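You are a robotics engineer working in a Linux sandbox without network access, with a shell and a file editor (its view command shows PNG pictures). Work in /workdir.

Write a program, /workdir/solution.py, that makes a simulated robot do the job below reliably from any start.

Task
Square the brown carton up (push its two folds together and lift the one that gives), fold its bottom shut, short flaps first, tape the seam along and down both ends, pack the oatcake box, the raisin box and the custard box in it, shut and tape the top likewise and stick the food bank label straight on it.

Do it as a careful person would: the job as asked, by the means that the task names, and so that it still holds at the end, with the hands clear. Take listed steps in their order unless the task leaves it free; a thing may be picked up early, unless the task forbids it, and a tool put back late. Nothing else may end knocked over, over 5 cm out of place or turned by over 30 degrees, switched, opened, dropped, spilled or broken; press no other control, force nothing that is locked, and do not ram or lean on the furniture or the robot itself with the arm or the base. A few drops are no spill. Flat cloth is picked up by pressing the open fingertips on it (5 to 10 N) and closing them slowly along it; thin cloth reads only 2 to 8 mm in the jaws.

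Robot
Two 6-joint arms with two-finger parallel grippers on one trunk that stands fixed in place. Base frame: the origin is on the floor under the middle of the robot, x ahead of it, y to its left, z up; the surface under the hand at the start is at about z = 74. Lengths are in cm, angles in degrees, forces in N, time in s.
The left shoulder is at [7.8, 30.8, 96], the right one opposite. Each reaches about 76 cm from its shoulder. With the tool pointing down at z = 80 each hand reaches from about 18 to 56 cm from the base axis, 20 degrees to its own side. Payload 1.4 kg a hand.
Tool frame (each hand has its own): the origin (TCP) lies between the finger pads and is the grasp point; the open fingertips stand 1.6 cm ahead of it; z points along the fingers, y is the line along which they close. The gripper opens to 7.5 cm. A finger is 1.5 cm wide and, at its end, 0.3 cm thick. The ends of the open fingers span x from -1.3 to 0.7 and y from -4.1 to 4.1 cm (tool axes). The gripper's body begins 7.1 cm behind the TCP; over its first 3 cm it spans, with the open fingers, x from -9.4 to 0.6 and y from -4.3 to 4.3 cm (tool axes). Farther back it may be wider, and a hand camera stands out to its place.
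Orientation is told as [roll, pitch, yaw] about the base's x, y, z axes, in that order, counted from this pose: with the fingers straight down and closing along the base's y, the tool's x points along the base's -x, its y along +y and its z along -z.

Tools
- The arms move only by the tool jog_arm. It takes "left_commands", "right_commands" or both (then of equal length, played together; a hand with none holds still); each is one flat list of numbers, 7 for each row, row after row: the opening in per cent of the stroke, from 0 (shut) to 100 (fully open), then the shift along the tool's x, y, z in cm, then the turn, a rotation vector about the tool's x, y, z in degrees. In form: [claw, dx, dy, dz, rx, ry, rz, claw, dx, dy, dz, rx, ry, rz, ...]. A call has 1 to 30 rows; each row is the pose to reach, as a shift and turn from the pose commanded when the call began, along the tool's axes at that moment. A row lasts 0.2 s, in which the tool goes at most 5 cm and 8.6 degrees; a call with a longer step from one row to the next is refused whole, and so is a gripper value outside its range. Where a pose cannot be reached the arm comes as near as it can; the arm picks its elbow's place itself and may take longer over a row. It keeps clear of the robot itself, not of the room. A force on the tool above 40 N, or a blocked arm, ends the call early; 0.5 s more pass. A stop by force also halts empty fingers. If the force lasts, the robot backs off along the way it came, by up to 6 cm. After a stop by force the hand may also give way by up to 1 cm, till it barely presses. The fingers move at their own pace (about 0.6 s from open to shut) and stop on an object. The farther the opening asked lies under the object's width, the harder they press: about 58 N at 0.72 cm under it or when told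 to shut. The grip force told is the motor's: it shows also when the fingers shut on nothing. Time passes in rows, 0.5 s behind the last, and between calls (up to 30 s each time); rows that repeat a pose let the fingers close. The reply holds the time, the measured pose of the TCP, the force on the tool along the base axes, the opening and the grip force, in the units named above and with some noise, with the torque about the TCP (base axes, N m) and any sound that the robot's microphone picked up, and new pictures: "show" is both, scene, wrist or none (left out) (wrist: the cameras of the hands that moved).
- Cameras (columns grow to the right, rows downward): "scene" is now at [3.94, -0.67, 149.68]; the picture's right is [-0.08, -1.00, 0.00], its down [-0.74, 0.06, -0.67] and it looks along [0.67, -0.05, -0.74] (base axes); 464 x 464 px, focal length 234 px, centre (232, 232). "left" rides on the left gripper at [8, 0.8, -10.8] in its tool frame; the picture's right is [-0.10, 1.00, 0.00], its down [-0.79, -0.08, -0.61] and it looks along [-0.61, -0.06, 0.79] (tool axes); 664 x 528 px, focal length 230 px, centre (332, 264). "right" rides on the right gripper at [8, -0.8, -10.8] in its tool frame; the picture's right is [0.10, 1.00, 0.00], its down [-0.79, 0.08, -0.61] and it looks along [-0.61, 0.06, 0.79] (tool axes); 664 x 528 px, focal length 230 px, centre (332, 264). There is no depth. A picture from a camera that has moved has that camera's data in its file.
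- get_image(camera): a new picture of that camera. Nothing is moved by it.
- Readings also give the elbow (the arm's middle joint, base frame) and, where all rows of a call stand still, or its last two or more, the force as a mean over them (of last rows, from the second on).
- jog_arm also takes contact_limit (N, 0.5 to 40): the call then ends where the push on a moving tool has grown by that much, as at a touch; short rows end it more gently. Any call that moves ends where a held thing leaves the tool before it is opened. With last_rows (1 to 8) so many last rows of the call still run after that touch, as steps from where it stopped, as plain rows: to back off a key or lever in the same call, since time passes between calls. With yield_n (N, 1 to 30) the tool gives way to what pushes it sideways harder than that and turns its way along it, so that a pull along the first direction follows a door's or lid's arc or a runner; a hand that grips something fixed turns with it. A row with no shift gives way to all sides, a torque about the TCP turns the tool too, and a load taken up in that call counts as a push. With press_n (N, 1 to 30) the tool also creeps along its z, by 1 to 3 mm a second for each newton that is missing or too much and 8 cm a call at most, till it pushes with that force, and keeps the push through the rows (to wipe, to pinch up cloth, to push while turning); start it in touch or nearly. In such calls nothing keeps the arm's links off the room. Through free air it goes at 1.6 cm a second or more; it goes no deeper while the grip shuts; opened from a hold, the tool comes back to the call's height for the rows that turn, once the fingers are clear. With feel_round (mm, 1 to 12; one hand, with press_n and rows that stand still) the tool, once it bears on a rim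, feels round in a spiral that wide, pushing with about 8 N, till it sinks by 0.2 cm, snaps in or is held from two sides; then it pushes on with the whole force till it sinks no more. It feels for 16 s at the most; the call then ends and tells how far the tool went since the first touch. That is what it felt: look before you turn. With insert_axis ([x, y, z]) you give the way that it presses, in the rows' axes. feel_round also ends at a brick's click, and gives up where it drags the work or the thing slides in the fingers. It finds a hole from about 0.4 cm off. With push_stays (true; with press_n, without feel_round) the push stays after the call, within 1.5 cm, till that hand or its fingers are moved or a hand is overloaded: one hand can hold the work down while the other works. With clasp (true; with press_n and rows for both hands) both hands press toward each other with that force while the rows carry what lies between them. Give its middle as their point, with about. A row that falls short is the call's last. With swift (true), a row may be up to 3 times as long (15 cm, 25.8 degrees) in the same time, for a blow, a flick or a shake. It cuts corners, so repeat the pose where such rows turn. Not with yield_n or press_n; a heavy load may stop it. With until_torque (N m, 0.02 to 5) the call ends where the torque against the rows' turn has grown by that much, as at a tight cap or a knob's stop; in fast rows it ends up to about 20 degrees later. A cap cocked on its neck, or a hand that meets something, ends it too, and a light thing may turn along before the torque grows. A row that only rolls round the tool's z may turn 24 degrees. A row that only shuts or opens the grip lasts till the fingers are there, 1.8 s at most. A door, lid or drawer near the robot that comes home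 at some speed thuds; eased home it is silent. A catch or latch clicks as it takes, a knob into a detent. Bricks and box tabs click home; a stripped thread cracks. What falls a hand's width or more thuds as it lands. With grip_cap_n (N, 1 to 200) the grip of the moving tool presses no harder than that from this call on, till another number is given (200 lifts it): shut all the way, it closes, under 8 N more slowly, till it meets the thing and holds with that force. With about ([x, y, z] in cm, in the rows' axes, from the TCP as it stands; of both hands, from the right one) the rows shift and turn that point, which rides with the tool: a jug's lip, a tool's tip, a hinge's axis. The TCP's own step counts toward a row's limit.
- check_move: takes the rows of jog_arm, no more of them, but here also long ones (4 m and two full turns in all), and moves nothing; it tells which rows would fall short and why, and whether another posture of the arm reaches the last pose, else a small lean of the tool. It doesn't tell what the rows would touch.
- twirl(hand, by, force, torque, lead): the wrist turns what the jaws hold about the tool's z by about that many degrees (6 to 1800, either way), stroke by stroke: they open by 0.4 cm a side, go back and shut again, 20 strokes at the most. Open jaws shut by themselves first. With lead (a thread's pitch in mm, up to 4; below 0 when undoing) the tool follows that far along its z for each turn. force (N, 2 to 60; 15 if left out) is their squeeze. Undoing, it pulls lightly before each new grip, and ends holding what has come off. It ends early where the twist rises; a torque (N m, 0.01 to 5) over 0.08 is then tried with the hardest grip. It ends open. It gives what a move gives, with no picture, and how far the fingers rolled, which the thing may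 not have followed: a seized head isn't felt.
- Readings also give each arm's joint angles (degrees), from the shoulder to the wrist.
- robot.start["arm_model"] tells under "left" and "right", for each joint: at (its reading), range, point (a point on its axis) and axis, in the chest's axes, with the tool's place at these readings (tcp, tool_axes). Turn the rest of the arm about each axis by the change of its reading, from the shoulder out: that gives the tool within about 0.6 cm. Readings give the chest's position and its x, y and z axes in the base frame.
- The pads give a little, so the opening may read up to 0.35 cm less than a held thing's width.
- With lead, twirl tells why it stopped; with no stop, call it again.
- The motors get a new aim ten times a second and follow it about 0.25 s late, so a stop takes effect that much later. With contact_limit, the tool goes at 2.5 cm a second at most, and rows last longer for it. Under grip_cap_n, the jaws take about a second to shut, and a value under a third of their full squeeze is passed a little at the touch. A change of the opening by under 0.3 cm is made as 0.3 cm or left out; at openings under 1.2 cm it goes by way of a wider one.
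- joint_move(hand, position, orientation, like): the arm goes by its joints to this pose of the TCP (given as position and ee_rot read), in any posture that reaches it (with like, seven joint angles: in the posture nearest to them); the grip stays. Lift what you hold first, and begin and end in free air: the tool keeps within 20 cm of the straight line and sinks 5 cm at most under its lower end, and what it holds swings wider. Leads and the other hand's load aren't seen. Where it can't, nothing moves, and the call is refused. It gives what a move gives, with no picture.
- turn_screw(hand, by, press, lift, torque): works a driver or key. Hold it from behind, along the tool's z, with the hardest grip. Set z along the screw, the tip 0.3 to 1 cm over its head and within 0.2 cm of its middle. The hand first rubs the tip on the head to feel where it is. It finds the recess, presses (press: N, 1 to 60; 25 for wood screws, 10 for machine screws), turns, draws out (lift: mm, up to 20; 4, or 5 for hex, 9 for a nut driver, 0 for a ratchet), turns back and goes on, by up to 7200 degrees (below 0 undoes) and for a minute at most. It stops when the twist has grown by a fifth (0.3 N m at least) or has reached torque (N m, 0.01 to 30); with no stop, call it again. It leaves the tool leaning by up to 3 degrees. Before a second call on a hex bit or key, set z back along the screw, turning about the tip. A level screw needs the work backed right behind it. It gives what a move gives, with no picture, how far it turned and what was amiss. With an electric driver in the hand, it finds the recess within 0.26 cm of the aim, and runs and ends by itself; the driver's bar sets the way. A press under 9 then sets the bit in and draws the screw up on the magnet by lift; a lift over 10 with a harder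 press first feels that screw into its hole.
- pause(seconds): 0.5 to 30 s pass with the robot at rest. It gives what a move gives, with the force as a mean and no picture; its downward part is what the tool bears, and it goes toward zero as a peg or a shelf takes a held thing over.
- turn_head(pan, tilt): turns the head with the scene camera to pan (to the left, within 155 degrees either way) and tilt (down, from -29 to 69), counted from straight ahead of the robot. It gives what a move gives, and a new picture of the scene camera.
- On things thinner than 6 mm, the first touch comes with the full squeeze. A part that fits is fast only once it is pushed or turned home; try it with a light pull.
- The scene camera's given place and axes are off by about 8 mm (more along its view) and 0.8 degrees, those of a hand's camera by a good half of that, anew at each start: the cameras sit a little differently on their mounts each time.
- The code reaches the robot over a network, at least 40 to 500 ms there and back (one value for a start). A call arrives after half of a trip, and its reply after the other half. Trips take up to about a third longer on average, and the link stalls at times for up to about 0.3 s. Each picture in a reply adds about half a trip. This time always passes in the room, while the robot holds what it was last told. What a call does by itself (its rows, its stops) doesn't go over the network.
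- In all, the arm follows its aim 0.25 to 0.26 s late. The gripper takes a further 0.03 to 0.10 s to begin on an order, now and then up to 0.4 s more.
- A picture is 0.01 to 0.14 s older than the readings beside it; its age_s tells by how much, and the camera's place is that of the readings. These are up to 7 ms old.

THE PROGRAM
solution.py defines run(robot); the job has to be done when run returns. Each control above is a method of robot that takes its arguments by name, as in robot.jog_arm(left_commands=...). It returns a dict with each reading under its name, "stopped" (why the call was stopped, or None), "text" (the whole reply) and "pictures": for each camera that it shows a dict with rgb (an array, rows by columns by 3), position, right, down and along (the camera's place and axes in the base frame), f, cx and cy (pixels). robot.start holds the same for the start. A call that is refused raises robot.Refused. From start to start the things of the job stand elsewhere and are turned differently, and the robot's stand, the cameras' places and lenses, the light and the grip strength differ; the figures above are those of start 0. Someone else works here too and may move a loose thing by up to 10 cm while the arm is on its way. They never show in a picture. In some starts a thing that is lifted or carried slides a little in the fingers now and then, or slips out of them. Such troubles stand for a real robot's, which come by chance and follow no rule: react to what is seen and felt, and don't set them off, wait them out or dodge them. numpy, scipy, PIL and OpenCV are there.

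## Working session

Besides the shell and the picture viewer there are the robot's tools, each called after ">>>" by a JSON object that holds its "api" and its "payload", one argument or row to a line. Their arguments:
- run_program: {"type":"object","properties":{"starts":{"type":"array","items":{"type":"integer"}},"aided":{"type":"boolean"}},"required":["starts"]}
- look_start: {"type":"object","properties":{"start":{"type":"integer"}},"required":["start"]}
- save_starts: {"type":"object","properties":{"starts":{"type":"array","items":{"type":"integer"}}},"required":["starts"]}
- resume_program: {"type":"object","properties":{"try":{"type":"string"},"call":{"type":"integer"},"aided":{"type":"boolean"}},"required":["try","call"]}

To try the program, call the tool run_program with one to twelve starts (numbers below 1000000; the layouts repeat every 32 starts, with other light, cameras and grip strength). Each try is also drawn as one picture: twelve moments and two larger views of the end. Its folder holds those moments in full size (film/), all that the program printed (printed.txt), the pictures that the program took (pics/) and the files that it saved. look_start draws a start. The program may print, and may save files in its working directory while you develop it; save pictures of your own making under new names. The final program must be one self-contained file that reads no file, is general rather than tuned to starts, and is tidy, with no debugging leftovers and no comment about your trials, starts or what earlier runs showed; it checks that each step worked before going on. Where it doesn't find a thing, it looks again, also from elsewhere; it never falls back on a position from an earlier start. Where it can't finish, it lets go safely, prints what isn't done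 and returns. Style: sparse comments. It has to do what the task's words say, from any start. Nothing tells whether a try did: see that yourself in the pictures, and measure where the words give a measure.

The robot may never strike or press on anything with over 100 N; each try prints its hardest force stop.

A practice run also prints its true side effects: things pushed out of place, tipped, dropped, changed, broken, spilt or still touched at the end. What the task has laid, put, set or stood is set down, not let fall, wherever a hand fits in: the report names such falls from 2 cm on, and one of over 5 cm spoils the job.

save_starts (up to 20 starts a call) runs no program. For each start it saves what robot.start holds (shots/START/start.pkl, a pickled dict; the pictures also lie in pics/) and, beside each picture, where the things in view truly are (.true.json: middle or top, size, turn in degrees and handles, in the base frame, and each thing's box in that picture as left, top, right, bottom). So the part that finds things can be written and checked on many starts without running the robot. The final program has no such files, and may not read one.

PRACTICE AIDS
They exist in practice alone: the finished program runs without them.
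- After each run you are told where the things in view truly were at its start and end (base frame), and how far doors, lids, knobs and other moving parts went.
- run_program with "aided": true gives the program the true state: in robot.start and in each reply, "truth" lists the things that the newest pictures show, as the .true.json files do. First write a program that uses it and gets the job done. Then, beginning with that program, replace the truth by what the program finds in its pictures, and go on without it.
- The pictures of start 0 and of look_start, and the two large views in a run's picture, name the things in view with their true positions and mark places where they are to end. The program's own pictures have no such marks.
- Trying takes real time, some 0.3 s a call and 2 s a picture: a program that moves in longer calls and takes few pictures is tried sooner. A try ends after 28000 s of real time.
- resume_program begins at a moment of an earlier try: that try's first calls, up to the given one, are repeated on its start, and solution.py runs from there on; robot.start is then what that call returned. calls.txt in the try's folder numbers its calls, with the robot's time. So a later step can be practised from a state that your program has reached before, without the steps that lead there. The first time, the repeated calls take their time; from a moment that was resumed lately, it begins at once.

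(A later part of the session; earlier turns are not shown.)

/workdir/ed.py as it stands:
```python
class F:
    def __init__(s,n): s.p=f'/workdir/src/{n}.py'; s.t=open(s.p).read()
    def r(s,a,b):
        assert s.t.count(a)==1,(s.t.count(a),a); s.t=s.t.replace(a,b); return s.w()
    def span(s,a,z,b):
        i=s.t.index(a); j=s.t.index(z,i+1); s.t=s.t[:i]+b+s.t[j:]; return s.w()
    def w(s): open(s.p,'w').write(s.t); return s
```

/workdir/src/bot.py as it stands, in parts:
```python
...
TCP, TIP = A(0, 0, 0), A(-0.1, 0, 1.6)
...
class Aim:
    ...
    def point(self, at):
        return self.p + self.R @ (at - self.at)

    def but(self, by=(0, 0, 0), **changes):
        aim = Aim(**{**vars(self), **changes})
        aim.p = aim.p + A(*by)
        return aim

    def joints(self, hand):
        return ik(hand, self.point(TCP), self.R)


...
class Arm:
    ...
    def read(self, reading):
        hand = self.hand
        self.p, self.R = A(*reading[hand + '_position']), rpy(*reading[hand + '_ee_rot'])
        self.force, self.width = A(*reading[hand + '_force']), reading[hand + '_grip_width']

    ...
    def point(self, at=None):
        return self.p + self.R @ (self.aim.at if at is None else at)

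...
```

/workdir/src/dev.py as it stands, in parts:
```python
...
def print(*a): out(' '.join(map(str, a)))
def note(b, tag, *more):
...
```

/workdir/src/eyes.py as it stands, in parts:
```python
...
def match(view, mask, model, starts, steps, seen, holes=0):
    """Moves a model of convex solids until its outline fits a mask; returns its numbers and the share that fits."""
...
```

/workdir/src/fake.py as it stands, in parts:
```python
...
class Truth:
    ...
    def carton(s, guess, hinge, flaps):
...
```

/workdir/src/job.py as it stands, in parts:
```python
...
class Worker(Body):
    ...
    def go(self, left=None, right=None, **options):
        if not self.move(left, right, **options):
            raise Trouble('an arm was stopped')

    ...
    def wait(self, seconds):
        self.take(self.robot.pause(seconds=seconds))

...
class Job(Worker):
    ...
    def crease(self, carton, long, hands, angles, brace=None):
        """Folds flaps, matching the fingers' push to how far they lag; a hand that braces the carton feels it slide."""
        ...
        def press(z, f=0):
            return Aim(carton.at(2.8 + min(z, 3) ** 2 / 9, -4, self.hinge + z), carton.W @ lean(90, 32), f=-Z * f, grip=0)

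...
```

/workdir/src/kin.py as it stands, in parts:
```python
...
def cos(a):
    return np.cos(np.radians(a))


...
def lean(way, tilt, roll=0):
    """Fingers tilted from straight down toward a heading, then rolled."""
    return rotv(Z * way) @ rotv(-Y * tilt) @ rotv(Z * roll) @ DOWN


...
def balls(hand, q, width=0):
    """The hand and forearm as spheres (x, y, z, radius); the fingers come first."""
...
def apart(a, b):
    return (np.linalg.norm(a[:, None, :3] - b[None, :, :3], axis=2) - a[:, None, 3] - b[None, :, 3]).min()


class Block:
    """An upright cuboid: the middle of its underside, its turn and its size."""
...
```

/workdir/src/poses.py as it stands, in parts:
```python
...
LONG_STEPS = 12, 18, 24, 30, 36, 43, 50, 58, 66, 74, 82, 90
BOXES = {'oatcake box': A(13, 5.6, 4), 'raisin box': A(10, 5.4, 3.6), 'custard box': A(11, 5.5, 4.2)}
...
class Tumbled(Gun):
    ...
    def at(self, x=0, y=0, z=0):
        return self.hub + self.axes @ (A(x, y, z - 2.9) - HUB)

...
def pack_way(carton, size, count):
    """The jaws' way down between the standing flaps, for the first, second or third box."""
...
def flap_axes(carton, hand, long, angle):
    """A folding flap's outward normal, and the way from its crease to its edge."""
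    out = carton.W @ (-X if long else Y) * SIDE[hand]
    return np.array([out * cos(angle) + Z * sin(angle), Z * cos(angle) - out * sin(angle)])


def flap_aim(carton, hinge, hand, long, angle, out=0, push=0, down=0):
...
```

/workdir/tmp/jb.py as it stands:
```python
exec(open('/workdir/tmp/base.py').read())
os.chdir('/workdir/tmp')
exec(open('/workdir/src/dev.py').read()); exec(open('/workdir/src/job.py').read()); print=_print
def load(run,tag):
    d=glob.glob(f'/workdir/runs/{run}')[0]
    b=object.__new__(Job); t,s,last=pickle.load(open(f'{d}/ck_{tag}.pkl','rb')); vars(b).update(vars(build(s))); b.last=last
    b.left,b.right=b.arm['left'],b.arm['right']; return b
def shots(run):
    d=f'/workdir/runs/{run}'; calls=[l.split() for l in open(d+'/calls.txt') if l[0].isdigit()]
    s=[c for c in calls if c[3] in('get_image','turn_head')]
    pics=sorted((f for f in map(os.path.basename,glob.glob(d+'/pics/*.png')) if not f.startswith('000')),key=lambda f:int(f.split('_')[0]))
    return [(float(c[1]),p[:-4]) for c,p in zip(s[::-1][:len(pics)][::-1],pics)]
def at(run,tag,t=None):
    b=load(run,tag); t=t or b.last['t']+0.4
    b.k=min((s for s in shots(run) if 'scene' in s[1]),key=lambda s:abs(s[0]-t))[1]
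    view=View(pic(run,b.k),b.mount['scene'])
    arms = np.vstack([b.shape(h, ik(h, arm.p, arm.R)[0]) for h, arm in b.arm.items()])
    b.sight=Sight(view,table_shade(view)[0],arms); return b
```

```bash
cd /workdir && cat > tmp/off.py <<'E'
import glob,re,sys,numpy as np
sin=lambda a:np.sin(np.radians(a)); cos=lambda a:np.cos(np.radians(a))
for r in sys.argv[2:]:
  for f in sorted(glob.glob(f'/workdir/runs/{r}_start*/full.txt')):
    seqs=[]; last=99; packed=False
    for l in open(f):
        packed|=l.startswith('[pack') or l.startswith('[anchor')
        m=re.match(r'\[crease t(\d+)\] (\S+) (\S+) (\S+) .*Le\[([^\]]*)\]',l)
        if m:
            a=float(m[2])
            if a<last: seqs.append([])
            b=re.search(r'bro\[(\S+), .*?y(\S+)',l); R=re.search(r'Re\[([^\]]*)\]',l)
            last=a; seqs[-1].append((a,float(m[3]),float(m[4]),dict(re.findall(r'(\w+)=(-?\d+)',l)),packed,np.array(m[5].split(),float),float(b[1]) if b else 0,float(R[1].split()[0]) if R else 0))
    for i,s in enumerate(seqs):
        p=s[0][4]; k='ftf' if p else 'fbf'
        if str(int(p))!=sys.argv[1]: continue
        first=next(j for j,t in enumerate(seqs) if t[0][4]==p)
        if p and (i-first)%2 or not p and i==first: continue
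        if not p: k=min(['fbf','bbf'],key=lambda k:abs(int(s[0][3].get(k,0))-10))
        else: k=max(['ftf','btf'],key=lambda k:abs(int(s[-1][3].get(k,0))-int(s[0][3].get(k,0)))+0.01*int(s[0][3].get(k,0)))
        o=[]
        for aa in (12,18,24,36,50,66,90):
            c=[x for x in s if x[0]==aa]
            if not c: continue
            a,lag,push,d,_,e,bx,rx=c[0 if aa==12 else -1]; th=int(d.get(k,90 if aa==90 else 0))
            x=6*sin(a)-.5*cos(a)+e[0]; z=6*cos(a)+.5*sin(a)+e[2]
            o.append(f"{a:.0f}:{th:2d} d{x*cos(th)-z*sin(th)+.5:4.1f} p{push:.0f} s{bx-s[0][6]:.1f}|")
        print(f"{f.split('/')[3].replace('start',''):7s}",' '.join(o))
E
python3 tmp/off.py 1 143 144; python3 tmp/off.py 0 144
```

```text
143_3   12: 6 d 1.5 p6 s0.0| 18: 7 d 1.6 p6 s0.0| 24: 8 d 1.6 p6 s0.0| 36:14 d 1.8 p6 s0.1| 50:24 d 2.1 p6 s0.5| 66:34 d 3.0 p8 s1.6| 90:81 d 0.8 p12 s1.6|
144_18  12: 6 d 1.2 p6 s0.0| 18:10 d 1.2 p6 s0.0| 24:13 d 1.4 p6 s0.0| 36:24 d 1.5 p6 s0.0| 50:38 d 1.4 p6 s0.0| 66:53 d 1.2 p6 s0.0| 90:86 d 0.6 p7 s-0.1|
144_23  12:13 d-0.2 p6 s0.0| 18:15 d-0.1 p6 s0.0| 24:22 d-0.1 p6 s0.0| 36:34 d 0.1 p7 s0.0| 50:48 d-0.1 p8 s0.0| 66:62 d 0.1 p6 s0.6| 90:90 d-0.3 p7 s0.6|
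144_24  12:14 d 0.1 p6 s0.0| 18:15 d 0.3 p6 s0.0| 24:20 d 0.2 p6 s0.0| 36:31 d 0.4 p6 s0.1| 50:45 d 0.4 p6 s0.1| 66:62 d 0.2 p6 s0.2| 90:90 d 0.0 p6 s0.2|
144_31  12:14 d-0.4 p6 s0.0| 18:23 d-0.5 p7 s0.0| 24:28 d-0.5 p6 s0.0| 36:39 d-0.5 p6 s0.0| 50:57 d-0.7 p7 s0.0| 66:72 d-0.8 p6 s0.0| 90:90 d-0.4 p8 s0.0|
144_33  12:13 d-0.2 p6 s0.0| 18:16 d-0.2 p6 s0.0| 24:24 d-0.2 p6 s0.0| 36:36 d-0.1 p7 s0.0| 50:51 d-0.3 p8 s0.0| 66:64 d-0.0 p6 s0.5| 90:90 d-0.2 p6 s0.5|
144_39  12:13 d 0.1 p6 s0.0| 18:15 d 0.2 p6 s0.0| 24:16 d 0.4 p6 s0.3| 36:28 d 0.4 p7 s0.3| 50:43 d 0.3 p8 s0.3| 66:58 d 0.5 p6 s1.1| 90:90 d-0.2 p8 s1.1|
144_43  12:10 d 0.8 p6 s0.0| 18:13 d 0.9 p6 s0.0| 24:16 d 0.9 p6 s0.0| 36:24 d 0.9 p6 s0.0| 50:36 d 1.1 p6 s0.0| 66:42 d 2.1 p6 s1.2| 90:78 d 1.1 p7 s1.2|
144_47  12:10 d 0.7 p6 s0.0| 18:12 d 0.7 p6 s0.0| 24:14 d 0.8 p6 s0.0| 36:24 d 1.1 p6 s0.0| 50:38 d 1.0 p7 s0.0| 66:51 d 1.2 p6 s0.5| 90:87 d 0.4 p7 s0.4|
144_5   12: 8 d 1.0 p6 s0.0| 18:10 d 1.0 p6 s0.0| 24:13 d 1.0 p6 s0.0| 36:15 d 1.5 p6 s0.6| 50:32 d 1.4 p8 s0.6| 66:42 d 2.2 p7 s2.0| 90:88 d 0.2 p9 s1.7|
144_54  12: 8 d 1.3 p6 s0.0| 18: 9 d 1.3 p6 s0.0| 24:11 d 1.2 p6 s0.0| 36:12 d 1.8 p6 s0.4| 50:16 d 2.2 p8 s0.8| 66: 4 d 4.4 p6 s3.4| 90: 8 d 5.5 p3 s4.7|
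144_54  12: 8 d 1.3 p6 s0.0| 18:11 d 1.3 p6 s0.0| 24:13 d 1.3 p6 s0.1| 36:14 d 1.8 p6 s0.4| 50:19 d 2.2 p7 s0.8| 66: 7 d 4.3 p6 s3.5| 90: 8 d 5.5 p2 s4.9|
144_54  12: 9 d 1.2 p6 s0.0| 18:12 d 1.3 p6 s0.0| 24:14 d 1.3 p6 s0.0| 36:18 d 1.5 p6 s0.1| 50:23 d 1.9 p6 s0.5| 66:15 d 4.2 p6 s3.2| 90:14 d 4.9 p2 s4.0|
144_54  12: 0 d 2.6 p6 s0.0| 18: 0 d 2.9 p6 s0.0| 24: 0 d 3.0 p6 s0.0| 36: 0 d 3.6 p6 s0.0| 50: 0 d 4.5 p6 s0.0| 66:53 d 0.9 p6 s0.3| 90:53 d 3.9 p8 s0.3|
144_61  12:13 d 0.2 p6 s0.0| 18:15 d 0.4 p6 s0.1| 24:16 d 0.6 p6 s0.3| 36:27 d 0.6 p6 s0.4| 50:42 d 0.5 p7 s0.4| 66:55 d 1.0 p8 s1.5| 90:90 d-0.2 p8 s1.5|
144_61  36:54 d-1.3 p6 s0.0| 50:54 d 0.3 p6 s0.0| 66:66 d 0.3 p6 s0.3| 90:90 d-0.4 p6 s0.3|
144_18  12:14 d-0.1 p6 s0.0| 18:19 d-0.0 p6 s0.1| 24:23 d 0.1 p6 s0.1| 36:33 d 0.2 p6 s0.1| 50:47 d 0.4 p6 s0.1| 66:62 d 0.4 p6 s0.1| 90:90 d 0.5 p5 s-0.3|
144_23  12:13 d-0.2 p6 s0.0| 18:16 d-0.1 p6 s0.3| 24:23 d 0.0 p7 s0.3| 36:33 d 0.0 p7 s0.3| 50:52 d-0.5 p8 s0.3| 66:79 d-1.1 p9 s-0.3| 90:90 d-0.8 p11 s-0.3|
144_24  12:12 d 0.2 p6 s0.0| 18:13 d 0.4 p6 s0.1| 24:14 d 0.8 p6 s0.6| 36:29 d 0.7 p7 s0.7| 50:43 d 0.4 p8 s0.8| 66:69 d-0.3 p8 s0.7| 90:90 d-0.4 p6 s-0.4|
144_31  18: 0 d 2.3 p6 s0.0| 24: 0 d 2.8 p2 s0.0| 36: 0 d 3.7 p2 s-0.1| 50: 0 d 4.9 p3 s-0.2| 66: 0 d 5.8 p3 s-0.2| 90:90 d 0.2 p7 s-0.2|
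144_31  12:14 d-0.3 p6 s0.0| 18:17 d-0.2 p6 s0.1| 24:24 d-0.4 p7 s0.1| 36:38 d-0.6 p8 s0.2| 50:58 d-1.0 p9 s0.2| 66:85 d-1.5 p10 s-1.2| 90:90 d-0.9 p12 s-0.3|
144_33  12:13 d-0.1 p6 s0.0| 18:16 d 0.2 p6 s0.7| 24:24 d-0.0 p7 s0.7| 36:33 d 0.1 p7 s0.6| 50:51 d-0.4 p7 s0.5| 66:79 d-1.1 p7 s-0.5| 90:90 d-0.8 p9 s-0.3|
144_39  12:13 d 0.2 p6 s0.0| 18:14 d 0.6 p6 s0.4| 24:16 d 0.6 p6 s0.8| 36:30 d 0.4 p7 s0.8| 50:46 d-0.0 p9 s0.6| 66:79 d-1.1 p9 s-0.5| 90:90 d-0.9 p11 s0.2|
144_43  12:13 d 0.2 p6 s0.0| 18:15 d 0.4 p6 s0.1| 24:20 d 0.5 p6 s0.2| 36:29 d 0.6 p6 s0.2| 50:43 d 0.7 p6 s0.2| 66:62 d 0.4 p6 s0.1| 90:90 d 0.3 p4 s-0.1|
144_47  12: 9 d 0.7 p6 s0.0| 18:11 d 0.8 p6 s0.1| 24:12 d 1.0 p6 s0.4| 36:24 d 1.1 p7 s0.6| 50:39 d 0.9 p7 s0.6| 66:60 d 0.5 p8 s0.3| 90:90 d 0.1 p7 s-0.2|
144_5   12:12 d 0.1 p6 s0.0| 18:20 d-0.1 p6 s0.1| 24:27 d-0.2 p6 s0.1| 36:36 d-0.1 p6 s0.1| 50:52 d-0.3 p6 s0.0| 66:73 d-0.6 p6 s-0.1| 90:90 d-0.4 p5 s-0.8|
144_54  12: 9 d 0.9 p6 s0.0| 18: 9 d 1.2 p6 s0.0| 24: 9 d 1.6 p6 s0.5| 36:13 d 2.0 p6 s1.3| 50:17 d 2.4 p7 s2.3| 66: 4 d 3.2 p6 s3.0|
144_54  12: 8 d 1.1 p6 s0.0| 18: 8 d 1.6 p6 s0.1| 24:11 d 1.4 p6 s0.3| 36:14 d 1.9 p6 s1.1| 50:26 d 1.9 p7 s1.4| 66:53 d 1.1 p10 s1.1| 90:90 d-0.1 p9 s0.0|
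144_61  12:11 d 0.4 p6 s0.0| 18:11 d 0.9 p6 s0.2| 24:11 d 1.2 p6 s0.7| 36:25 d 0.8 p8 s1.4| 50:43 d 0.4 p8 s1.2| 66:72 d-0.7 p9 s0.6| 90:90 d-0.8 p12 s0.3|
```

```bash
cd /workdir && sed -e 's/^        print(f"{f.split.*$/        a,lag,push,d,_,e,bx,rx=s[0]; print(f.split("\/")[3],a,lag,e,o[0],o[2])/' tmp/off.py > tmp/off2.py && (python3 tmp/off2.py 1 143 144; python3 tmp/off2.py 0 144) | sort -k3,3 -g; grep -n "t89[0-9]\|t90[0-9]" runs/144_start31/full.txt | cut -c1-330; grep -n "t7[56][0-9]" runs/144_start31/full.txt | cut -c1-250
```

```text
144_start31 18.0 -1.88 [ 0.4 -0.   0.1] 18: 0 d 2.3 p6 s0.0| 36: 0 d 3.7 p2 s-0.1|
144_start54 12.0 -1.24 [1.3 0.5 0.4] 12: 0 d 2.6 p6 s0.0| 24: 0 d 3.0 p6 s0.0|
144_start54 12.0 -0.97 [0.7 0.6 0.3] 12: 8 d 1.1 p6 s0.0| 24:11 d 1.4 p6 s0.3|
144_start54 12.0 -0.9 [ 1.  -0.1  0.6] 12: 9 d 1.2 p6 s0.0| 24:14 d 1.3 p6 s0.0|
144_start54 12.0 -0.85 [0.9 0.1 0.3] 12: 8 d 1.3 p6 s0.0| 24:13 d 1.3 p6 s0.1|
143_start3 12.0 -0.82 [0.9 0.1 0.3] 12: 6 d 1.5 p6 s0.0| 24: 8 d 1.6 p6 s0.0|
144_start54 12.0 -0.79 [0.7 0.1 0.4] 12: 9 d 0.9 p6 s0.0| 24: 9 d 1.6 p6 s0.5|
144_start54 12.0 -0.76 [ 1.  -0.1  0.8] 12: 8 d 1.3 p6 s0.0| 24:11 d 1.2 p6 s0.0|
144_start61 36.0 -0.6 [ 0.7  0.5 -0.1] 36:54 d-1.3 p6 s0.0| 66:66 d 0.3 p6 s0.3|
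144_start43 12.0 -0.59 [ 0.7 -0.1  0.6] 12:10 d 0.8 p6 s0.0| 24:16 d 0.9 p6 s0.0|
144_start61 12.0 -0.56 [ 0.3  0.3 -0.1] 12:11 d 0.4 p6 s0.0| 24:11 d 1.2 p6 s0.7|
144_start5 12.0 -0.55 [0.6 0.4 0.3] 12: 8 d 1.0 p6 s0.0| 24:13 d 1.0 p6 s0.0|
144_start18 12.0 -0.51 [ 0.6 -0.2  0.4] 12: 6 d 1.2 p6 s0.0| 24:13 d 1.4 p6 s0.0|
144_start47 12.0 -0.49 [ 0.6 -0.   0.3] 12:10 d 0.7 p6 s0.0| 24:14 d 0.8 p6 s0.0|
144_start24 12.0 -0.37 [ 0.4 -0.2  0.3] 12:14 d 0.1 p6 s0.0| 24:20 d 0.2 p6 s0.0|
144_start39 12.0 -0.36 [0.4 0.2 0.5] 12:13 d 0.2 p6 s0.0| 24:16 d 0.6 p6 s0.8|
144_start24 12.0 -0.33 [0.2 0.1 0. ] 12:12 d 0.2 p6 s0.0| 24:14 d 0.8 p6 s0.6|
144_start61 12.0 -0.33 [ 0.4 -0.   0.3] 12:13 d 0.2 p6 s0.0| 24:16 d 0.6 p6 s0.3|
144_start47 12.0 -0.32 [0.4 0.1 0.1] 12: 9 d 0.7 p6 s0.0| 24:12 d 1.0 p6 s0.4|
144_start43 12.0 -0.29 [ 0.4 -0.   0.4] 12:13 d 0.2 p6 s0.0| 24:20 d 0.5 p6 s0.2|
144_start39 12.0 -0.2 [0.2 0.3 0.1] 12:13 d 0.1 p6 s0.0| 24:16 d 0.4 p6 s0.3|
144_start33 12.0 -0.04 [ 0.1 -0.2  0.2] 12:13 d-0.1 p6 s0.0| 24:24 d-0.0 p7 s0.7|
144_start23 12.0 -0.02 [-0.1 -0.1 -0.1] 12:13 d-0.2 p6 s0.0| 24:23 d 0.0 p7 s0.3|
144_start18 12.0 -0.0 [ 0.2 -0.   0.2] 12:14 d-0.1 p6 s0.0| 24:23 d 0.1 p6 s0.1|
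144_start23 12.0 0.07 [-0.1 -0.2  0. ] 12:13 d-0.2 p6 s0.0| 24:22 d-0.1 p6 s0.0|
144_start33 12.0 0.1 [-0.1  0.1 -0. ] 12:13 d-0.2 p6 s0.0| 24:24 d-0.2 p6 s0.0|
144_start31 12.0 0.17 [-0.2  0.  -0.2] 12:14 d-0.4 p6 s0.0| 24:28 d-0.5 p6 s0.0|
144_start31 12.0 0.2 [-0.1 -0.2 -0.1] 12:14 d-0.3 p6 s0.0| 24:24 d-0.4 p7 s0.1|
144_start5 12.0 0.35 [ 0.1  0.  -0.1] 12:12 d 0.1 p6 s0.0| 24:27 d-0.2 p6 s0.1|
321:[unmoved t895] carton [0.1 0. ] -0.40 0.99 Le[-0.2 0. -0.2] Re[0.3 0.1 0.2] ltf=57 lw=88 rtf=98
322:  ! t902 stopped in row 7 (right hand): the force on the tool passed its limit at 40 N (the readings are from after the stop); the commanded pose is now the measured one
324:[align t906] right [0.3 0.1 1.5] [-1.2 1.8 0.8] Le[0.  0. -0.1] Re[-0.2 -0.2 -0.8] ltf=57 lw=88 rtf=98
325:[align t907] right [0.3 0. 1. ] [-0.9 1.2 0.6] Le[0.  0. -0.1] Re[-0.2 -0.1 -0.4] ltf=57 lw=88 rtf=98
256:[unmoved t750] carton [0.2 0. ] 0.70 0.99 Le[-0.1 -0.1 -0.2] lbf=98 lw=87 rbf=97
257:[pack t753] oat[41.1, 0.2, 87.2] y85 t15 Le[0.2 -0.  0.3] lbf=98 lw=87 rbf=97
258:[pack t754] oat[41.1, 0.3, 81.0] y85 t15 Le[-0.1 -0.1 -0.1] lbf=98 lw=87 rbf=97
259:[pack t756] oat[38.6, -2.1, 81.2] y84 t15 Le[0.1 -0.1 0.1] lbf=98 lw=87 rbf=97
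260:[pack t757] oat[37.4, -2.3, 79.4] y84 t18 Le[0.1 0. 0.1] lbf=98 lw=87 rbf=97
261:[pack t758] oat[37.4, -3.0, 77.7] y86 t13 Le[-0.  0.3 -0.3] lw=87 rbf=96
262:[pack t759] oat[37.4, -3.0, 77.5] y87 t13 Le[-0.2 0.4 0.6] lw=87 rbf=93
263:  ! t760 the left forearm leant on something, up to 5 N
264:  ! t765 the left forearm leant on something, up to 4 N
265:[pack t765] oat[37.6, -3.2, 76.9] y86 t1 Le[-0.1 0. -0.4] lw=87 rbf=92
```

```bash
cd /workdir && sed -n '296,335p' runs/144_start31/full.txt | cut -c1-200; awk '$2>893 && $2<908' runs/144_start31/calls.txt | cut -c1-200; cat > tmp/t31.py <<'E'
exec(open('/workdir/tmp/jb.py').read())
b=load('144_start31','short2'); carton=b.things['carton']; print(carton.foot,carton.yaw)
for x in (36,39,42):
  c=Block((x,carton.foot[1],74),carton.yaw,carton.size)
  def short(*more): return flap_aim(c, b.hinge, 'right', False, *more).but(c.W @ X * 2.6, R=c.W @ lean(90, 32), at=TIP, grip=0)
  for st in (0,13,30,40):
    l=flap_aim(c,b.hinge,'left',True,st,0); sl=balls('left',l.joints('left')[0],7.5)
    print(x,st,[round(apart(sl,balls('right',short(*m).joints('right')[0])),1) for m in ((45,3),(45,),(70,),(95,),(125,))],[round(short(*m).joints('right')[1],1) for m in ((45,),(95,),(125,))])
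E
python3 tmp/t31.py
```

```text
[crs t858] 14 -0.86 4 0 [0. 0.] bro[34.5, -1.7, 79.2] y85 t90 Le[0.1 -0.8 0. ] Re[0.2 1. 0.1] ltf=13 lw=87 rtf=14
[crs t860] 24 0.06 2.30 0 [0.3 0.5] bro[34.5, -1.7, 79.2] y85 t90 Le[0.1 0. 0.2] Re[0.1 0.1 0.3] ltf=14 lw=87 rtf=16
[crs t861] 34 0.31 2.10 0 [0.6 0.9] bro[34.5, -1.7, 79.2] y85 t90 Le[0.1 0.4 0. ] Re[-0.1 -0.3 -0. ] ltf=20 lw=87 rtf=22
[crs t862] 46 0.79 2.50 0 [0.4 0.6] bro[34.5, -1.7, 79.2] y85 t90 Le[-0.1 1.6 -0.4] Re[-0.7 -1.3 -0.3] ltf=25 lw=87 rtf=24
[crs t862] 46 0.57 4.30 0 [-1. -0.8] bro[34.5, -1.7, 79.2] y85 t90 Le[-0.2 1.5 -0.4] Re[-0.6 -1. -0.4] ltf=29 lw=87 rtf=26
[crs t863] 46 0.34 5.80 0 [-1.4 -1.4] bro[34.5, -1.7, 79.2] y85 t90 Le[-0.2 1.2 -0.4] Re[-0.6 -0.6 -0.5] ltf=32 lw=87 rtf=29
[crs t864] 46 0.14 6.90 0 [-1.4 -1.4] bro[34.5, -1.6, 79.2] y85 t90 Le[-0.1 1.1 -0.5] Re[-0.7 -0.5 -0.6] ltf=35 lw=87 rtf=31
[crs t865] 60 0.11 7.00 0 [-1.4 -1.4] bro[34.5, -1.6, 79.2] y85 t90 Le[-0.1 1.2 -0.4] Re[-0.7 -0.6 -0.4] ltf=51 lw=87 rtf=51
[crs t866] 75 0.01 7.00 0 [-1. -1.] bro[34.5, -1.6, 79.2] y85 t90 Le[-0.1 1.3 -0.2] Re[-0.7 -0.7 -0.3] ltf=73 lw=87 rtf=71
[crs t867] 92 -0.08 7.00 0 [-0.5 -0.5] bro[34.5, -1.6, 79.2] y85 t90 Le[-0.  1.4 -0.4] Re[-0.6 -1.  0.3] ltf=96 lw=87 rtf=110
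[crs t868] 110 -0.30 4 0 [0.] bro[34.5, -1.6, 79.2] y85 t90 Le[0.2 0.6 -0.1] Re[-0.1 -0.2 0.1] ltf=96 lw=87 rtf=126
[crs t870] 130 -0.35 3.50 0 [0.3] bro[34.5, -1.6, 79.2] y85 t90 Le[-0.4 0.2 -0.3] Re[-0.1 -0.3 0.1] ltf=96 lw=87 rtf=147
[crs t871] 147 0.06 2.80 0 [0.3] bro[34.5, -1.6, 79.2] y85 t90 Le[-0.6 -0. -0. ] Re[-0.1 -0.3 0.1] ltf=96 lw=87 rtf=161
[crs t872] 159 1.04 2.90 0 [0.2] bro[34.5, -1.6, 79.2] y85 t90 Le[-0.6 -0.9 0.4] Re[-0.1 -0.3 0.1] ltf=96 lw=87 rtf=162
[crs t873] 159 0.92 4.80 0 [0.3] bro[34.5, -1.6, 79.2] y85 t90 Le[-0.6 -0.8 0.4] Re[-0.1 -0.4 0. ] ltf=96 lw=87 rtf=162
[crs t874] 159 0.76 6.40 0 [0.4] bro[34.5, -1.6, 79.2] y84 t90 Le[-0.6 -0.6 0.4] Re[-0.2 -0.4 0. ] ltf=96 lw=87 rtf=163
[short t882] Le[-0.1 0.1 -0.6] Re[-0.  0.1 -0.1] ltf=57 lw=88 rtf=98
[survey t887] fee[72.2 -14.8]3 gun[44.7 -67.5]24 
[carton t887] [42.2 -1.9] -4.50 h18.1 a-4 fit0.99 
== short2 887.1
[survey t887] fee[72.2 -14.8]3 gun[44.7 -67.5]24 
[carton t887] [42.2 -1.9] -4.50 h18.1 a-4 fit0.99 
[flaps t887] -5 0 
[survey t887] fee[72.2 -14.8]3 gun[44.7 -67.5]24 
[carton t887] [42.2 -1.9] -4.50 h18.1 a-4 fit0.99 
[unmoved t895] carton [0.1 0. ] -0.40 0.99 Le[-0.2 0. -0.2] Re[0.3 0.1 0.2] ltf=57 lw=88 rtf=98
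  ! t902 stopped in row 7 (right hand): the force on the tool passed its limit at 40 N (the readings are from after the stop); the commanded pose is now the measured one
fold_long: an arm was stopped
[align t906] right [0.3 0.1 1.5] [-1.2 1.8 0.8] Le[0.  0. -0.1] Re[-0.2 -0.2 -0.8] ltf=57 lw=88 rtf=98
[align t907] right [0.3 0. 1. ] [-0.9 1.2 0.6] Le[0.  0. -0.1] Re[-0.2 -0.1 -0.4] ltf=57 lw=88 rtf=98
[survey t912] fee[72.2 -14.8]3 gun[44.6 -67.4]24 
[carton t912] [42.4 -1.9] -4.90 h18.1 a-5 fit0.99 
[flaps t912] 0 0 
[survey t912] fee[72.2 -14.8]3 gun[44.6 -67.4]24 
[carton t912] [42.4 -1.9] -4.90 h18.1 a-5 fit0.99 
[unmoved t918] carton [0.1 -0.1] 0.00 0.99 Le[0.1 0.1 -0.1] Re[0.1 0.2 0.1] ltf=57 lw=88 rtf=98
[anchor t925] Le[-0.3 0.1 -0.4] Re[-0.1 -0.3 0.1] ltf=97 lw=88 rtf=98
[crease t926] 12 0.17 5.50 0 [0.] bro[35.0, -1.4, 79.2] y83 t90 Le[-0.2 0. -0.2] Re[-0.2 -0.2 0.1] ftf=14 ltf=97 lw=88 rtf=98
[crease t927] 18 0.47 5.80 0 [-0.4] bro[35.0, -1.4, 79.2] y83 t90 Le[-0.7 -0.1 -0.5] Re[-0.2 -0.2 0.1] ftf=16 ltf=97 lw=88 rtf=98
[crease t928] 18 -0.15 6.70 0 [-1.4] bro[35.0, -1.4, 79.2] y83 t90 Le[0.3 -0.8 0.6] Re[-0.2 -0.1 0.1] ftf=23 ltf=97 lw=88 rtf=98
508 894.7 s jog_arm
509 894.8 s get_image
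510 895.8 s jog_arm
511 896.6 s jog_arm
512 897.5 s jog_arm
513 898.3 s jog_arm
514 899.4 s jog_arm
515 901.5 s jog_arm
516 903.7 s jog_arm
517 906.0 s jog_arm
518 906.8 s joint_move
[42.2 -1.9 74. ] -4.5
36 0 [np.float64(8.5), np.float64(7.9), np.float64(7.6), np.float64(7.0), np.float64(6.4)] [np.float64(47.8), np.float64(51.7), np.float64(55.8)]
36 13 [np.float64(7.3), np.float64(6.6), np.float64(6.3), np.float64(5.8), np.float64(5.0)] [np.float64(47.8), np.float64(51.7), np.float64(55.8)]
36 30 [np.float64(5.8), np.float64(5.0), np.float64(4.7), np.float64(4.3), np.float64(3.6)] [np.float64(47.8), np.float64(51.7), np.float64(55.8)]
36 40 [np.float64(4.9), np.float64(3.8), np.float64(3.7), np.float64(3.4), np.float64(3.0)] [np.float64(47.8), np.float64(51.7), np.float64(55.8)]
39 0 [np.float64(8.5), np.float64(7.9), np.float64(7.6), np.float64(7.0), np.float64(6.4)] [np.float64(40.3), np.float64(43.8), np.float64(47.6)]
39 13 [np.float64(7.3), np.float64(6.6), np.float64(6.3), np.float64(5.8), np.float64(5.0)] [np.float64(40.3), np.float64(43.8), np.float64(47.6)]
39 30 [np.float64(5.8), np.float64(5.0), np.float64(4.7), np.float64(4.3), np.float64(3.6)] [np.float64(40.3), np.float64(43.8), np.float64(47.6)]
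39 40 [np.float64(4.9), np.float64(3.8), np.float64(3.7), np.float64(3.4), np.float64(3.0)] [np.float64(40.3), np.float64(43.8), np.float64(47.6)]
42 0 [np.float64(8.5), np.float64(7.9), np.float64(7.6), np.float64(7.0), np.float64(6.4)] [np.float64(32.6), np.float64(35.8), np.float64(39.4)]
42 13 [np.float64(7.3), np.float64(6.6), np.float64(6.3), np.float64(5.8), np.float64(5.0)] [np.float64(32.6), np.float64(35.8), np.float64(39.4)]
42 30 [np.float64(5.8), np.float64(5.0), np.float64(4.7), np.float64(4.3), np.float64(3.6)] [np.float64(32.6), np.float64(35.8), np.float64(39.4)]
42 40 [np.float64(4.9), np.float64(3.8), np.float64(3.7), np.float64(3.4), np.float64(3.0)] [np.float64(32.6), np.float64(35.8), np.float64(39.4)]
```

```bash
cd /workdir && cat > tmp/t31.py <<'E'
exec(open('/workdir/tmp/jb.py').read())
for x,yaw in ((36,0),(39,0),(39,-7),(39,7),(42.2,-4.5),(42.2,5)):
  c=Block((x,-1.9,74),yaw,(15.4,22.4,17.8))
  for n,name in enumerate(BOXES):
    a=pack_way(c,BOXES[name],n)[-1]; q=a.joints('left')[0]; s=balls('left',q,6)
    print(x,yaw,n,q,[(c.W.T@(p[:3]-c.foot)) for p in s[-6:-4]])
E
python3 tmp/t31.py; grep -l "leant on" runs/14[0-4]*/full.txt; grep -h "leant on" runs/14[0-4]*/full.txt | head -20
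```

```text
36 0 0 [ 50.   52.7  72.3  54.3  75.2 -38.9] [array([ 4.1, -8.8, 21.5]), array([-0.1, -3.7, 28.9])]
36 0 1 [ 50.2  48.9  81.5  33.6  93.4 -41.4] [array([ 3.8, -8.6, 22.7]), array([-1.5, -2.2, 28. ])]
36 0 2 [48.4 51.5 66.8 61.8 90.  48.4] [array([ 5.6, -8.2, 24.7]), array([ 1.2, -3.3, 32.1])]
39 0 0 [ 47.3  58.   62.1  59.8  75.2 -41.7] [array([ 4.4, -8.6, 21.5]), array([-0. , -3.8, 28.9])]
39 0 1 [ 47.5  53.2  73.3  37.3  92.6 -44. ] [array([ 4. , -8.4, 22.7]), array([-1.6, -2.3, 28. ])]
39 0 2 [45.8 57.3 55.8 66.9 90.  45.8] [array([ 5.8, -8. , 24.7]), array([ 1.3, -3.3, 32.1])]
39 -7 0 [ 47.7  57.7  62.7  61.3  75.3 -48.6] [array([ 4.9, -8. , 21.3]), array([ 0.1, -4. , 28.9])]
39 -7 1 [ 47.8  52.4  75.   36.3  90.8 -50.4] [array([ 4.5, -7.9, 22.8]), array([-1.8, -2.4, 28. ])]
39 -7 2 [46.2 56.7 56.9 66.4 90.  39.2] [array([ 6.3, -7.4, 24.7]), array([ 1.2, -3.3, 32.1])]
39 7 0 [ 46.9  58.2  61.7  58.3  75.3 -34.9] [array([ 3.8, -9.1, 21.7]), array([-0.2, -3.6, 28.9])]
39 7 1 [ 47.1  54.1  71.7  38.5  94.4 -37.7] [array([ 3.4, -8.9, 22.7]), array([-1.4, -2.2, 28.1])]
39 7 2 [45.3 57.8 54.8 67.3 90.  52.3] [array([ 5.2, -8.4, 24.8]), array([ 1.2, -3.3, 32.2])]
42.2 -4.5 0 [ 44.9  65.2  48.2  68.4  75.3 -48.9] [array([ 4.9, -8. , 21.3]), array([ 0.1, -4. , 28.9])]
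42.2 -4.5 1 [ 45.   58.1  63.9  41.6  90.7 -50.7] [array([ 4.5, -7.9, 22.8]), array([-1.8, -2.5, 28. ])]
42.2 -4.5 2 [43.4 60.3 49.7 66.9 89.8 38.9] [array([ 5.7, -6.8, 25.2]), array([ 0.3, -2.5, 32.3])]
42.2 5 0 [ 44.4  65.8  47.1  66.6  75.2 -39.6] [array([ 4.2, -8.7, 21.5]), array([-0.1, -3.8, 28.9])]
42.2 5 1 [ 44.5  59.5  61.2  43.3  93.2 -42.1] [array([ 3.8, -8.6, 22.7]), array([-1.6, -2.3, 28. ])]
42.2 5 2 [42.8 61.3 47.9 67.8 89.8 47.9] [array([ 5.1, -7.4, 25.2]), array([ 0.5, -2.3, 32.3])]
runs/144_start31/full.txt
  ! t760 the left forearm leant on something, up to 5 N
  ! t765 the left forearm leant on something, up to 4 N
```

```bash
cd /workdir && python3 - <<'E'
from ed import F
j=F('job')
j.r('''    def leave_flaps(self, carton, long, angles):''','''    def feel_flap(self, carton, start):
        """The carton's place as the left hand feels it: a light push bends the unfolded near flap by a known little."""
        if start:
            return carton
        aim = flap_aim(carton, self.hinge, 'left', True, 12, 0, 5.5)
        self.go(aim, step=1)
        ahead = (aim.p - self.left.point()) @ flap_axes(carton, 'left', True, 12)[0]
        note(self, 'felt', ahead)
        return Block(carton.at(np.clip(1.25 * ahead, -0.3, 1.4)), carton.yaw, carton.size)

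    def leave_flaps(self, carton, long, angles):''')
j.r('''        self.crease(carton, True, ['left'], [a for a in LONG_STEPS if a > start], 'right')
        self.go(flap_aim(carton, self.hinge, 'left', True, 90, 0, 9), press(0.4, 9))
        self.wait(4)
        self.leave_flaps(carton, True, {'left': 90})
''','''        felt = self.feel_flap(carton, start)
        self.crease(felt, True, ['left'], [a for a in LONG_STEPS if a > start], 'right')
        self.go(flap_aim(felt, self.hinge, 'left', True, 90, 0, 9), press(0.4, 9))
        self.wait(4)
        self.leave_flaps(felt, True, {'left': 90})
''')
j.r('''        aside = Block(carton.at(0, 5), carton.yaw, carton.size)
''','')
j.r("[short(70, 0, 2), short(95, 0, 11)]","[short(70, 0, 2), short(95, 0, 5), short(95, 0, 11)]")
j.r('''        self.crease(carton, True, ['left'], [a for a in LONG_STEPS[:8] if a > start['left']])
''','''        felt = self.feel_flap(carton, start['left'])
        aside = Block(felt.at(0, 5), felt.yaw, felt.size)
        self.crease(felt, True, ['left'], [a for a in LONG_STEPS[:8] if a > start['left']])
''')
j.r('''        self.crease(carton, True, ['left'], LONG_STEPS[8:])
        self.leave_flaps(carton, True, {'left': 90})
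''','''        self.crease(felt, True, ['left'], LONG_STEPS[8:])
        self.leave_flaps(felt, True, {'left': 90})
''')
E
python3 mk.py 144_start54@short2 until=long2 loud=felt,flaps,anchor
```

```text
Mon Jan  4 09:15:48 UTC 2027
resume 144_start54 call ['509', '909.0', 's', 'jog_arm'] 909.0
undefined: set()
```

>>> {"api": "resume_program", "payload": {
  "try": "144_start54",
  "call": 509,
  "aided": true
}}

```text
start 54: the program ran to its end; ended at 988 s after 58 calls; force stops 0; side effects: none; picture: runs/145_start54/film.png
truly, at the start (base frame, cm): brown carton middle [47.8, -13.4, 74.2], turned -80.0 degrees; oatcake box middle [30.9, 8.1, 76.0], turned -90.0 degrees; brown carton inside top [43.4, -14.2, 81.8], turned -80.0 degrees; raisin box middle [39.5, 11.1, 75.8], turned -74.0 degrees; custard box middle [50.5, 16.2, 76.1], turned 100.0 degrees; food bank label middle [60.3, 7.9, 81.5], turned -98.0 degrees; brown carton front bottom flap middle [39.1, -14.9, 74.2], turned to 0.0 degrees (shut 90.0, open 0.0); brown carton left bottom flap middle [38.9, -11.4, 74.8], turned to 0.0 degrees (shut 90.0, open 0.0); brown carton back bottom flap middle [41.7, -29.7, 75.1], turned to 0.0 degrees (shut 90.0, open 0.0); brown carton left wall middle [47.2, -9.9, 74.8], turned to 2.0 degrees (shut 90.0, open 0.0); brown carton back wall middle [50.4, -28.2, 75.1], turned to 178.0 degrees (shut 90.0, open 0.0); brown carton left top flap middle [55.6, -8.5, 74.8], turned to 0.0 degrees (shut 90.0, open 0.0); brown carton front top flap middle [56.6, -11.9, 74.2], turned to 0.0 degrees (shut 90.0, open 0.0); brown carton back top flap middle [59.2, -26.6, 75.1], turned to 0.0 degrees (shut 90.0, open 0.0); red tape gun middle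 [48.8, -49.7, 76.9], turned 3.0 degrees; label feeder middle [62.9, 7.6, 77.7], turned -98.0 degrees
truly, at the end (base frame, cm): brown carton middle [31.5, -1.6, 79.2], turned 91.0 degrees; oatcake box middle [35.6, -4.5, 76.7], turned -86.0 degrees; brown carton inside top [39.1, -1.4, 74.8], turned 91.0 degrees; raisin box middle [42.9, -3.1, 76.4], turned 92.0 degrees; custard box middle [37.3, -4.8, 80.8], turned 0.0 degrees; food bank label middle [63.0, 7.6, 81.5], turned -99.0 degrees; red tape gun middle [47.9, -50.2, 76.9], turned 31.0 degrees
truly, parts that move: brown carton front bottom flap turns from 90 (shut) to 0 (open) degrees: 0 at the start, -2.8 to 90.4 on the way, 90 at the end; brown carton left bottom flap turns from 90 (shut) to 0 (open) degrees: 0 at the start, 0 to 158.2 on the way, 89.7 at the end; brown carton back bottom flap turns from 90 (shut) to 0 (open) degrees: 0 at the start, -7.6 to 90.5 on the way, 90 at the end; brown carton left wall turns from 90 (shut) to 0 (open) degrees: 2 at the start, 2 to 135 on the way, 87.5 at the end; brown carton back wall turns from 90 (shut) to 0 (open) degrees: 178 at the start, 45 to 178 on the way, 92.5 at the end; brown carton left top flap turns from 90 (shut) to 0 (open) degrees: 0 at the start, -0.5 to 96.9 on the way, 88.7 at the end; brown carton front top flap turns from 90 (shut) to 0 (open) degrees: 0 at the start, -1.1 to 90.3 on the way, 52.8 at the end; brown carton back top flap turns from 90 (shut) to 0 (open) degrees: 0 at the start, -6 to 90.3 on the way, 52.8 at the end
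[flaps t909] 0 0 
[anchor t923] Le[0. -0.1 -0. ] Re[-0.2 -0.2 -0. ] ltf=97 lw=88 rtf=93
[felt t924] 0.60 Le[0.7 -0.1 0.3] Re[-0.2 -0.2 -0. ] ftf=5 ltf=97 lw=88 rtf=93
[flaps t983] 45 53 
END long2 983.4
```

```bash
cd /workdir && python3 tmp/off.py 1 145; grep crease runs/145_start54/full.txt | cut -c1-170 | head -40
```

```text
145_54  12:10 d 0.7 p6 s0.0| 18:14 d 0.6 p6 s0.0| 24:15 d 0.6 p6 s0.0| 36:27 d 0.7 p6 s0.0| 50:40 d 0.8 p6 s0.0| 66:54 d 0.7 p6 s0.2| 90:87 d 0.3 p7 s0.2|
[crease t926] 12 -0.41 5.50 0 [0.] bro[31.7, -2.0, 79.2] y94 t90 Le[0.5 0.2 0.3] Re[-0.2 -0.1 -0. ] ftf=10 ltf=97 lw=88 rtf=93
[crease t926] 18 -0.12 5.50 0 [0.6] bro[31.7, -2.0, 79.2] y94 t90 Le[0.2 0. 0.2] Re[-0.2 -0.1 -0. ] ftf=14 ltf=97 lw=88 rtf=93
[crease t927] 24 0.23 5.50 0 [1.] bro[31.7, -2.0, 79.2] y94 t90 Le[-0.5 0.1 -0.5] Re[-0.2 -0.1 -0. ] ftf=15 ltf=97 lw=88 rtf=93
[crease t928] 30 0.23 5.90 0 [0.2] bro[31.7, -2.0, 79.2] y94 t90 Le[-0.5 0.3 -0.3] Re[-0.2 -0.1 -0. ] ftf=21 ltf=97 lw=88 rtf=93
[crease t929] 36 0.08 6.30 0 [-0.5] bro[31.7, -2.0, 79.2] y94 t90 Le[-0.5 0.5 -0.5] Re[-0.2 -0.1 -0. ] ftf=27 ltf=97 lw=88 rtf=93
[crease t930] 43 -0.02 6.50 0 [-1.2] bro[31.7, -2.0, 79.2] y94 t90 Le[-0.4 0.5 -0.5] Re[-0.1 -0.2 -0. ] ftf=35 ltf=97 lw=88 rtf=93
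[crease t931] 50 0.15 6.40 0 [-1.9] bro[31.7, -2.0, 79.2] y94 t90 Le[-0.6 0.5 -0.3] Re[-0.1 -0.2 0. ] ftf=40 ltf=97 lw=88 rtf=93
[crease t932] 58 0.31 6.70 0 [-2.4] bro[31.7, -2.0, 79.2] y94 t90 Le[-0.8 0.5 -0.1] Re[-0.1 -0.2 0. ] ftf=47 ltf=97 lw=88 rtf=93
[crease t936] 66 0.36 5.50 0 [0.] bro[31.9, -1.9, 79.2] y94 t90 Le[-0.6 0.5 0.2] Re[-0.1 -0.2 -0.4] ftf=54 ltf=89 lw=88 rtf=93
[crease t937] 74 0.20 6.10 0 [-0.3] bro[31.9, -1.9, 79.2] y94 t90 Le[-0.5 0.5 0.1] Re[-0.1 -0.2 -0.4] ftf=65 ltf=89 lw=88 rtf=93
[crease t938] 82 0.09 6.50 0 [-0.4] bro[31.9, -1.9, 79.2] y94 t90 Le[-0.5 0.5 0. ] Re[-0.1 -0.2 -0.4] ftf=76 ltf=89 lw=88 rtf=93
[crease t939] 90 -0.02 6.70 0 [-0.5] bro[31.9, -1.9, 79.2] y94 t90 Le[-0.5 0.5 -0. ] Re[-0.1 -0.2 -0.4] ftf=87 lw=88 rtf=93
[crease t953] 12 -0.44 5.50 0 [0.] bro[31.6, -1.7, 79.2] y92 t90 Le[0.1 0.1 0.1] Re[-0.4 -0. -0. ] btf=17 lw=88 rtf=93
[crease t954] 18 0.03 4.70 0 [0.1] bro[31.6, -1.7, 79.2] y92 t90 Le[0. 0.1 0.1] Re[0. -0. 0.] btf=18 lw=88 rtf=93
[crease t954] 24 0.41 4.80 0 [0.1] bro[31.6, -1.7, 79.2] y92 t90 Le[0.1 0.1 0.1] Re[0.4 -0.  0.1] btf=20 lw=88 rtf=93
[crease t955] 30 0.75 5.50 0 [0.1] bro[31.6, -1.7, 79.2] y92 t90 Le[0.1 0.1 0.1] Re[0.7 0. 0.2] btf=21 lw=88 rtf=93
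[crease t956] 30 0.70 6.90 0 [-0.1] bro[31.6, -1.7, 79.2] y92 t90 Le[0.1 0.1 0.1] Re[0.7 0. 0.2] btf=21 lw=88 rtf=93
[crease t957] 30 0.53 8.10 0 [-0.3] bro[31.5, -1.6, 79.2] y92 t90 Le[0.1 0.1 0.1] Re[0.5 0. 0.2] btf=23 lw=88 rtf=93
[crease t958] 30 0.05 9.10 0 [-0.5] bro[31.5, -1.6, 79.2] y91 t90 Le[0.1 0.1 0.1] Re[0.1 -0. -0. ] btf=28 lw=88 rtf=93
[crease t959] 36 -0.61 9.20 0 [-0.5] bro[31.5, -1.6, 79.2] y91 t90 Le[0.1 0.1 0.1] Re[-0.5 -0. -0.4] btf=43 lw=88 rtf=93
[crease t960] 43 -0.33 8.10 0 [-0.5] bro[31.5, -1.6, 79.2] y91 t90 Le[0. 0.1 0.1] Re[-0.2 0. -0.2] btf=48 lw=88 rtf=93
[crease t961] 50 0.07 7.50 0 [-0.6] bro[31.5, -1.6, 79.2] y91 t90 Le[0. 0.1 0.1] Re[0.1 0. 0. ] btf=52 lw=88 rtf=93
[crease t962] 58 -0.09 7.60 0 [-0.6] bro[31.5, -1.6, 79.2] y91 t90 Le[0. 0.1 0.1] Re[0.  0. -0.1] btf=63 lw=88 rtf=93
[crease t962] 66 0.09 7.40 0 [-0.7] bro[31.5, -1.6, 79.2] y91 t90 Le[-0.  0.1 0.1] Re[0.2 0.1 0. ] btf=70 lw=88 rtf=93
[crease t963] 74 -0.91 7.60 0 [-0.8] bro[31.5, -1.6, 79.2] y91 t90 Le[-0.  0.1 0. ] Re[-0.9 -0.2 -0.7] btf=87 lw=88 rtf=93
[crease t964] 82 -0.24 5.90 0 [-0.5] bro[31.5, -1.6, 79.2] y91 t90 Le[-0.  0.1 0.1] Re[-0.6 -0. -0.2] lw=88 rtf=93
[crease t965] 90 0.53 5.50 0 [-0.3] bro[31.5, -1.6, 79.2] y91 t90 Le[-0.1 0.  0. ] Re[0.3 0.2 0.5] lw=88 rtf=93
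[crease t966] 90 0.49 6.50 0 [-0.] bro[31.5, -1.6, 79.2] y91 t90 Le[-0.1 0.1 0. ] Re[0.3 0.2 0.5] lw=88 rtf=93
[crease t967] 90 0.46 7.30 0 [-0.] bro[31.5, -1.6, 79.2] y91 t90 Le[-0.1 0.1 0. ] Re[0.3 0.2 0.5] lw=88 rtf=93
```

```bash
cd /workdir && python3 - <<'E'
from ed import F
F('job').r("np.clip(1.25 * ahead, -0.3, 1.4)","np.clip(1.5 * ahead, -0.3, 1.5)")
E
python3 mk.py until=clear loud=box,survey tries=3
```

```text
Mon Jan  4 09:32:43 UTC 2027
undefined: set()
```

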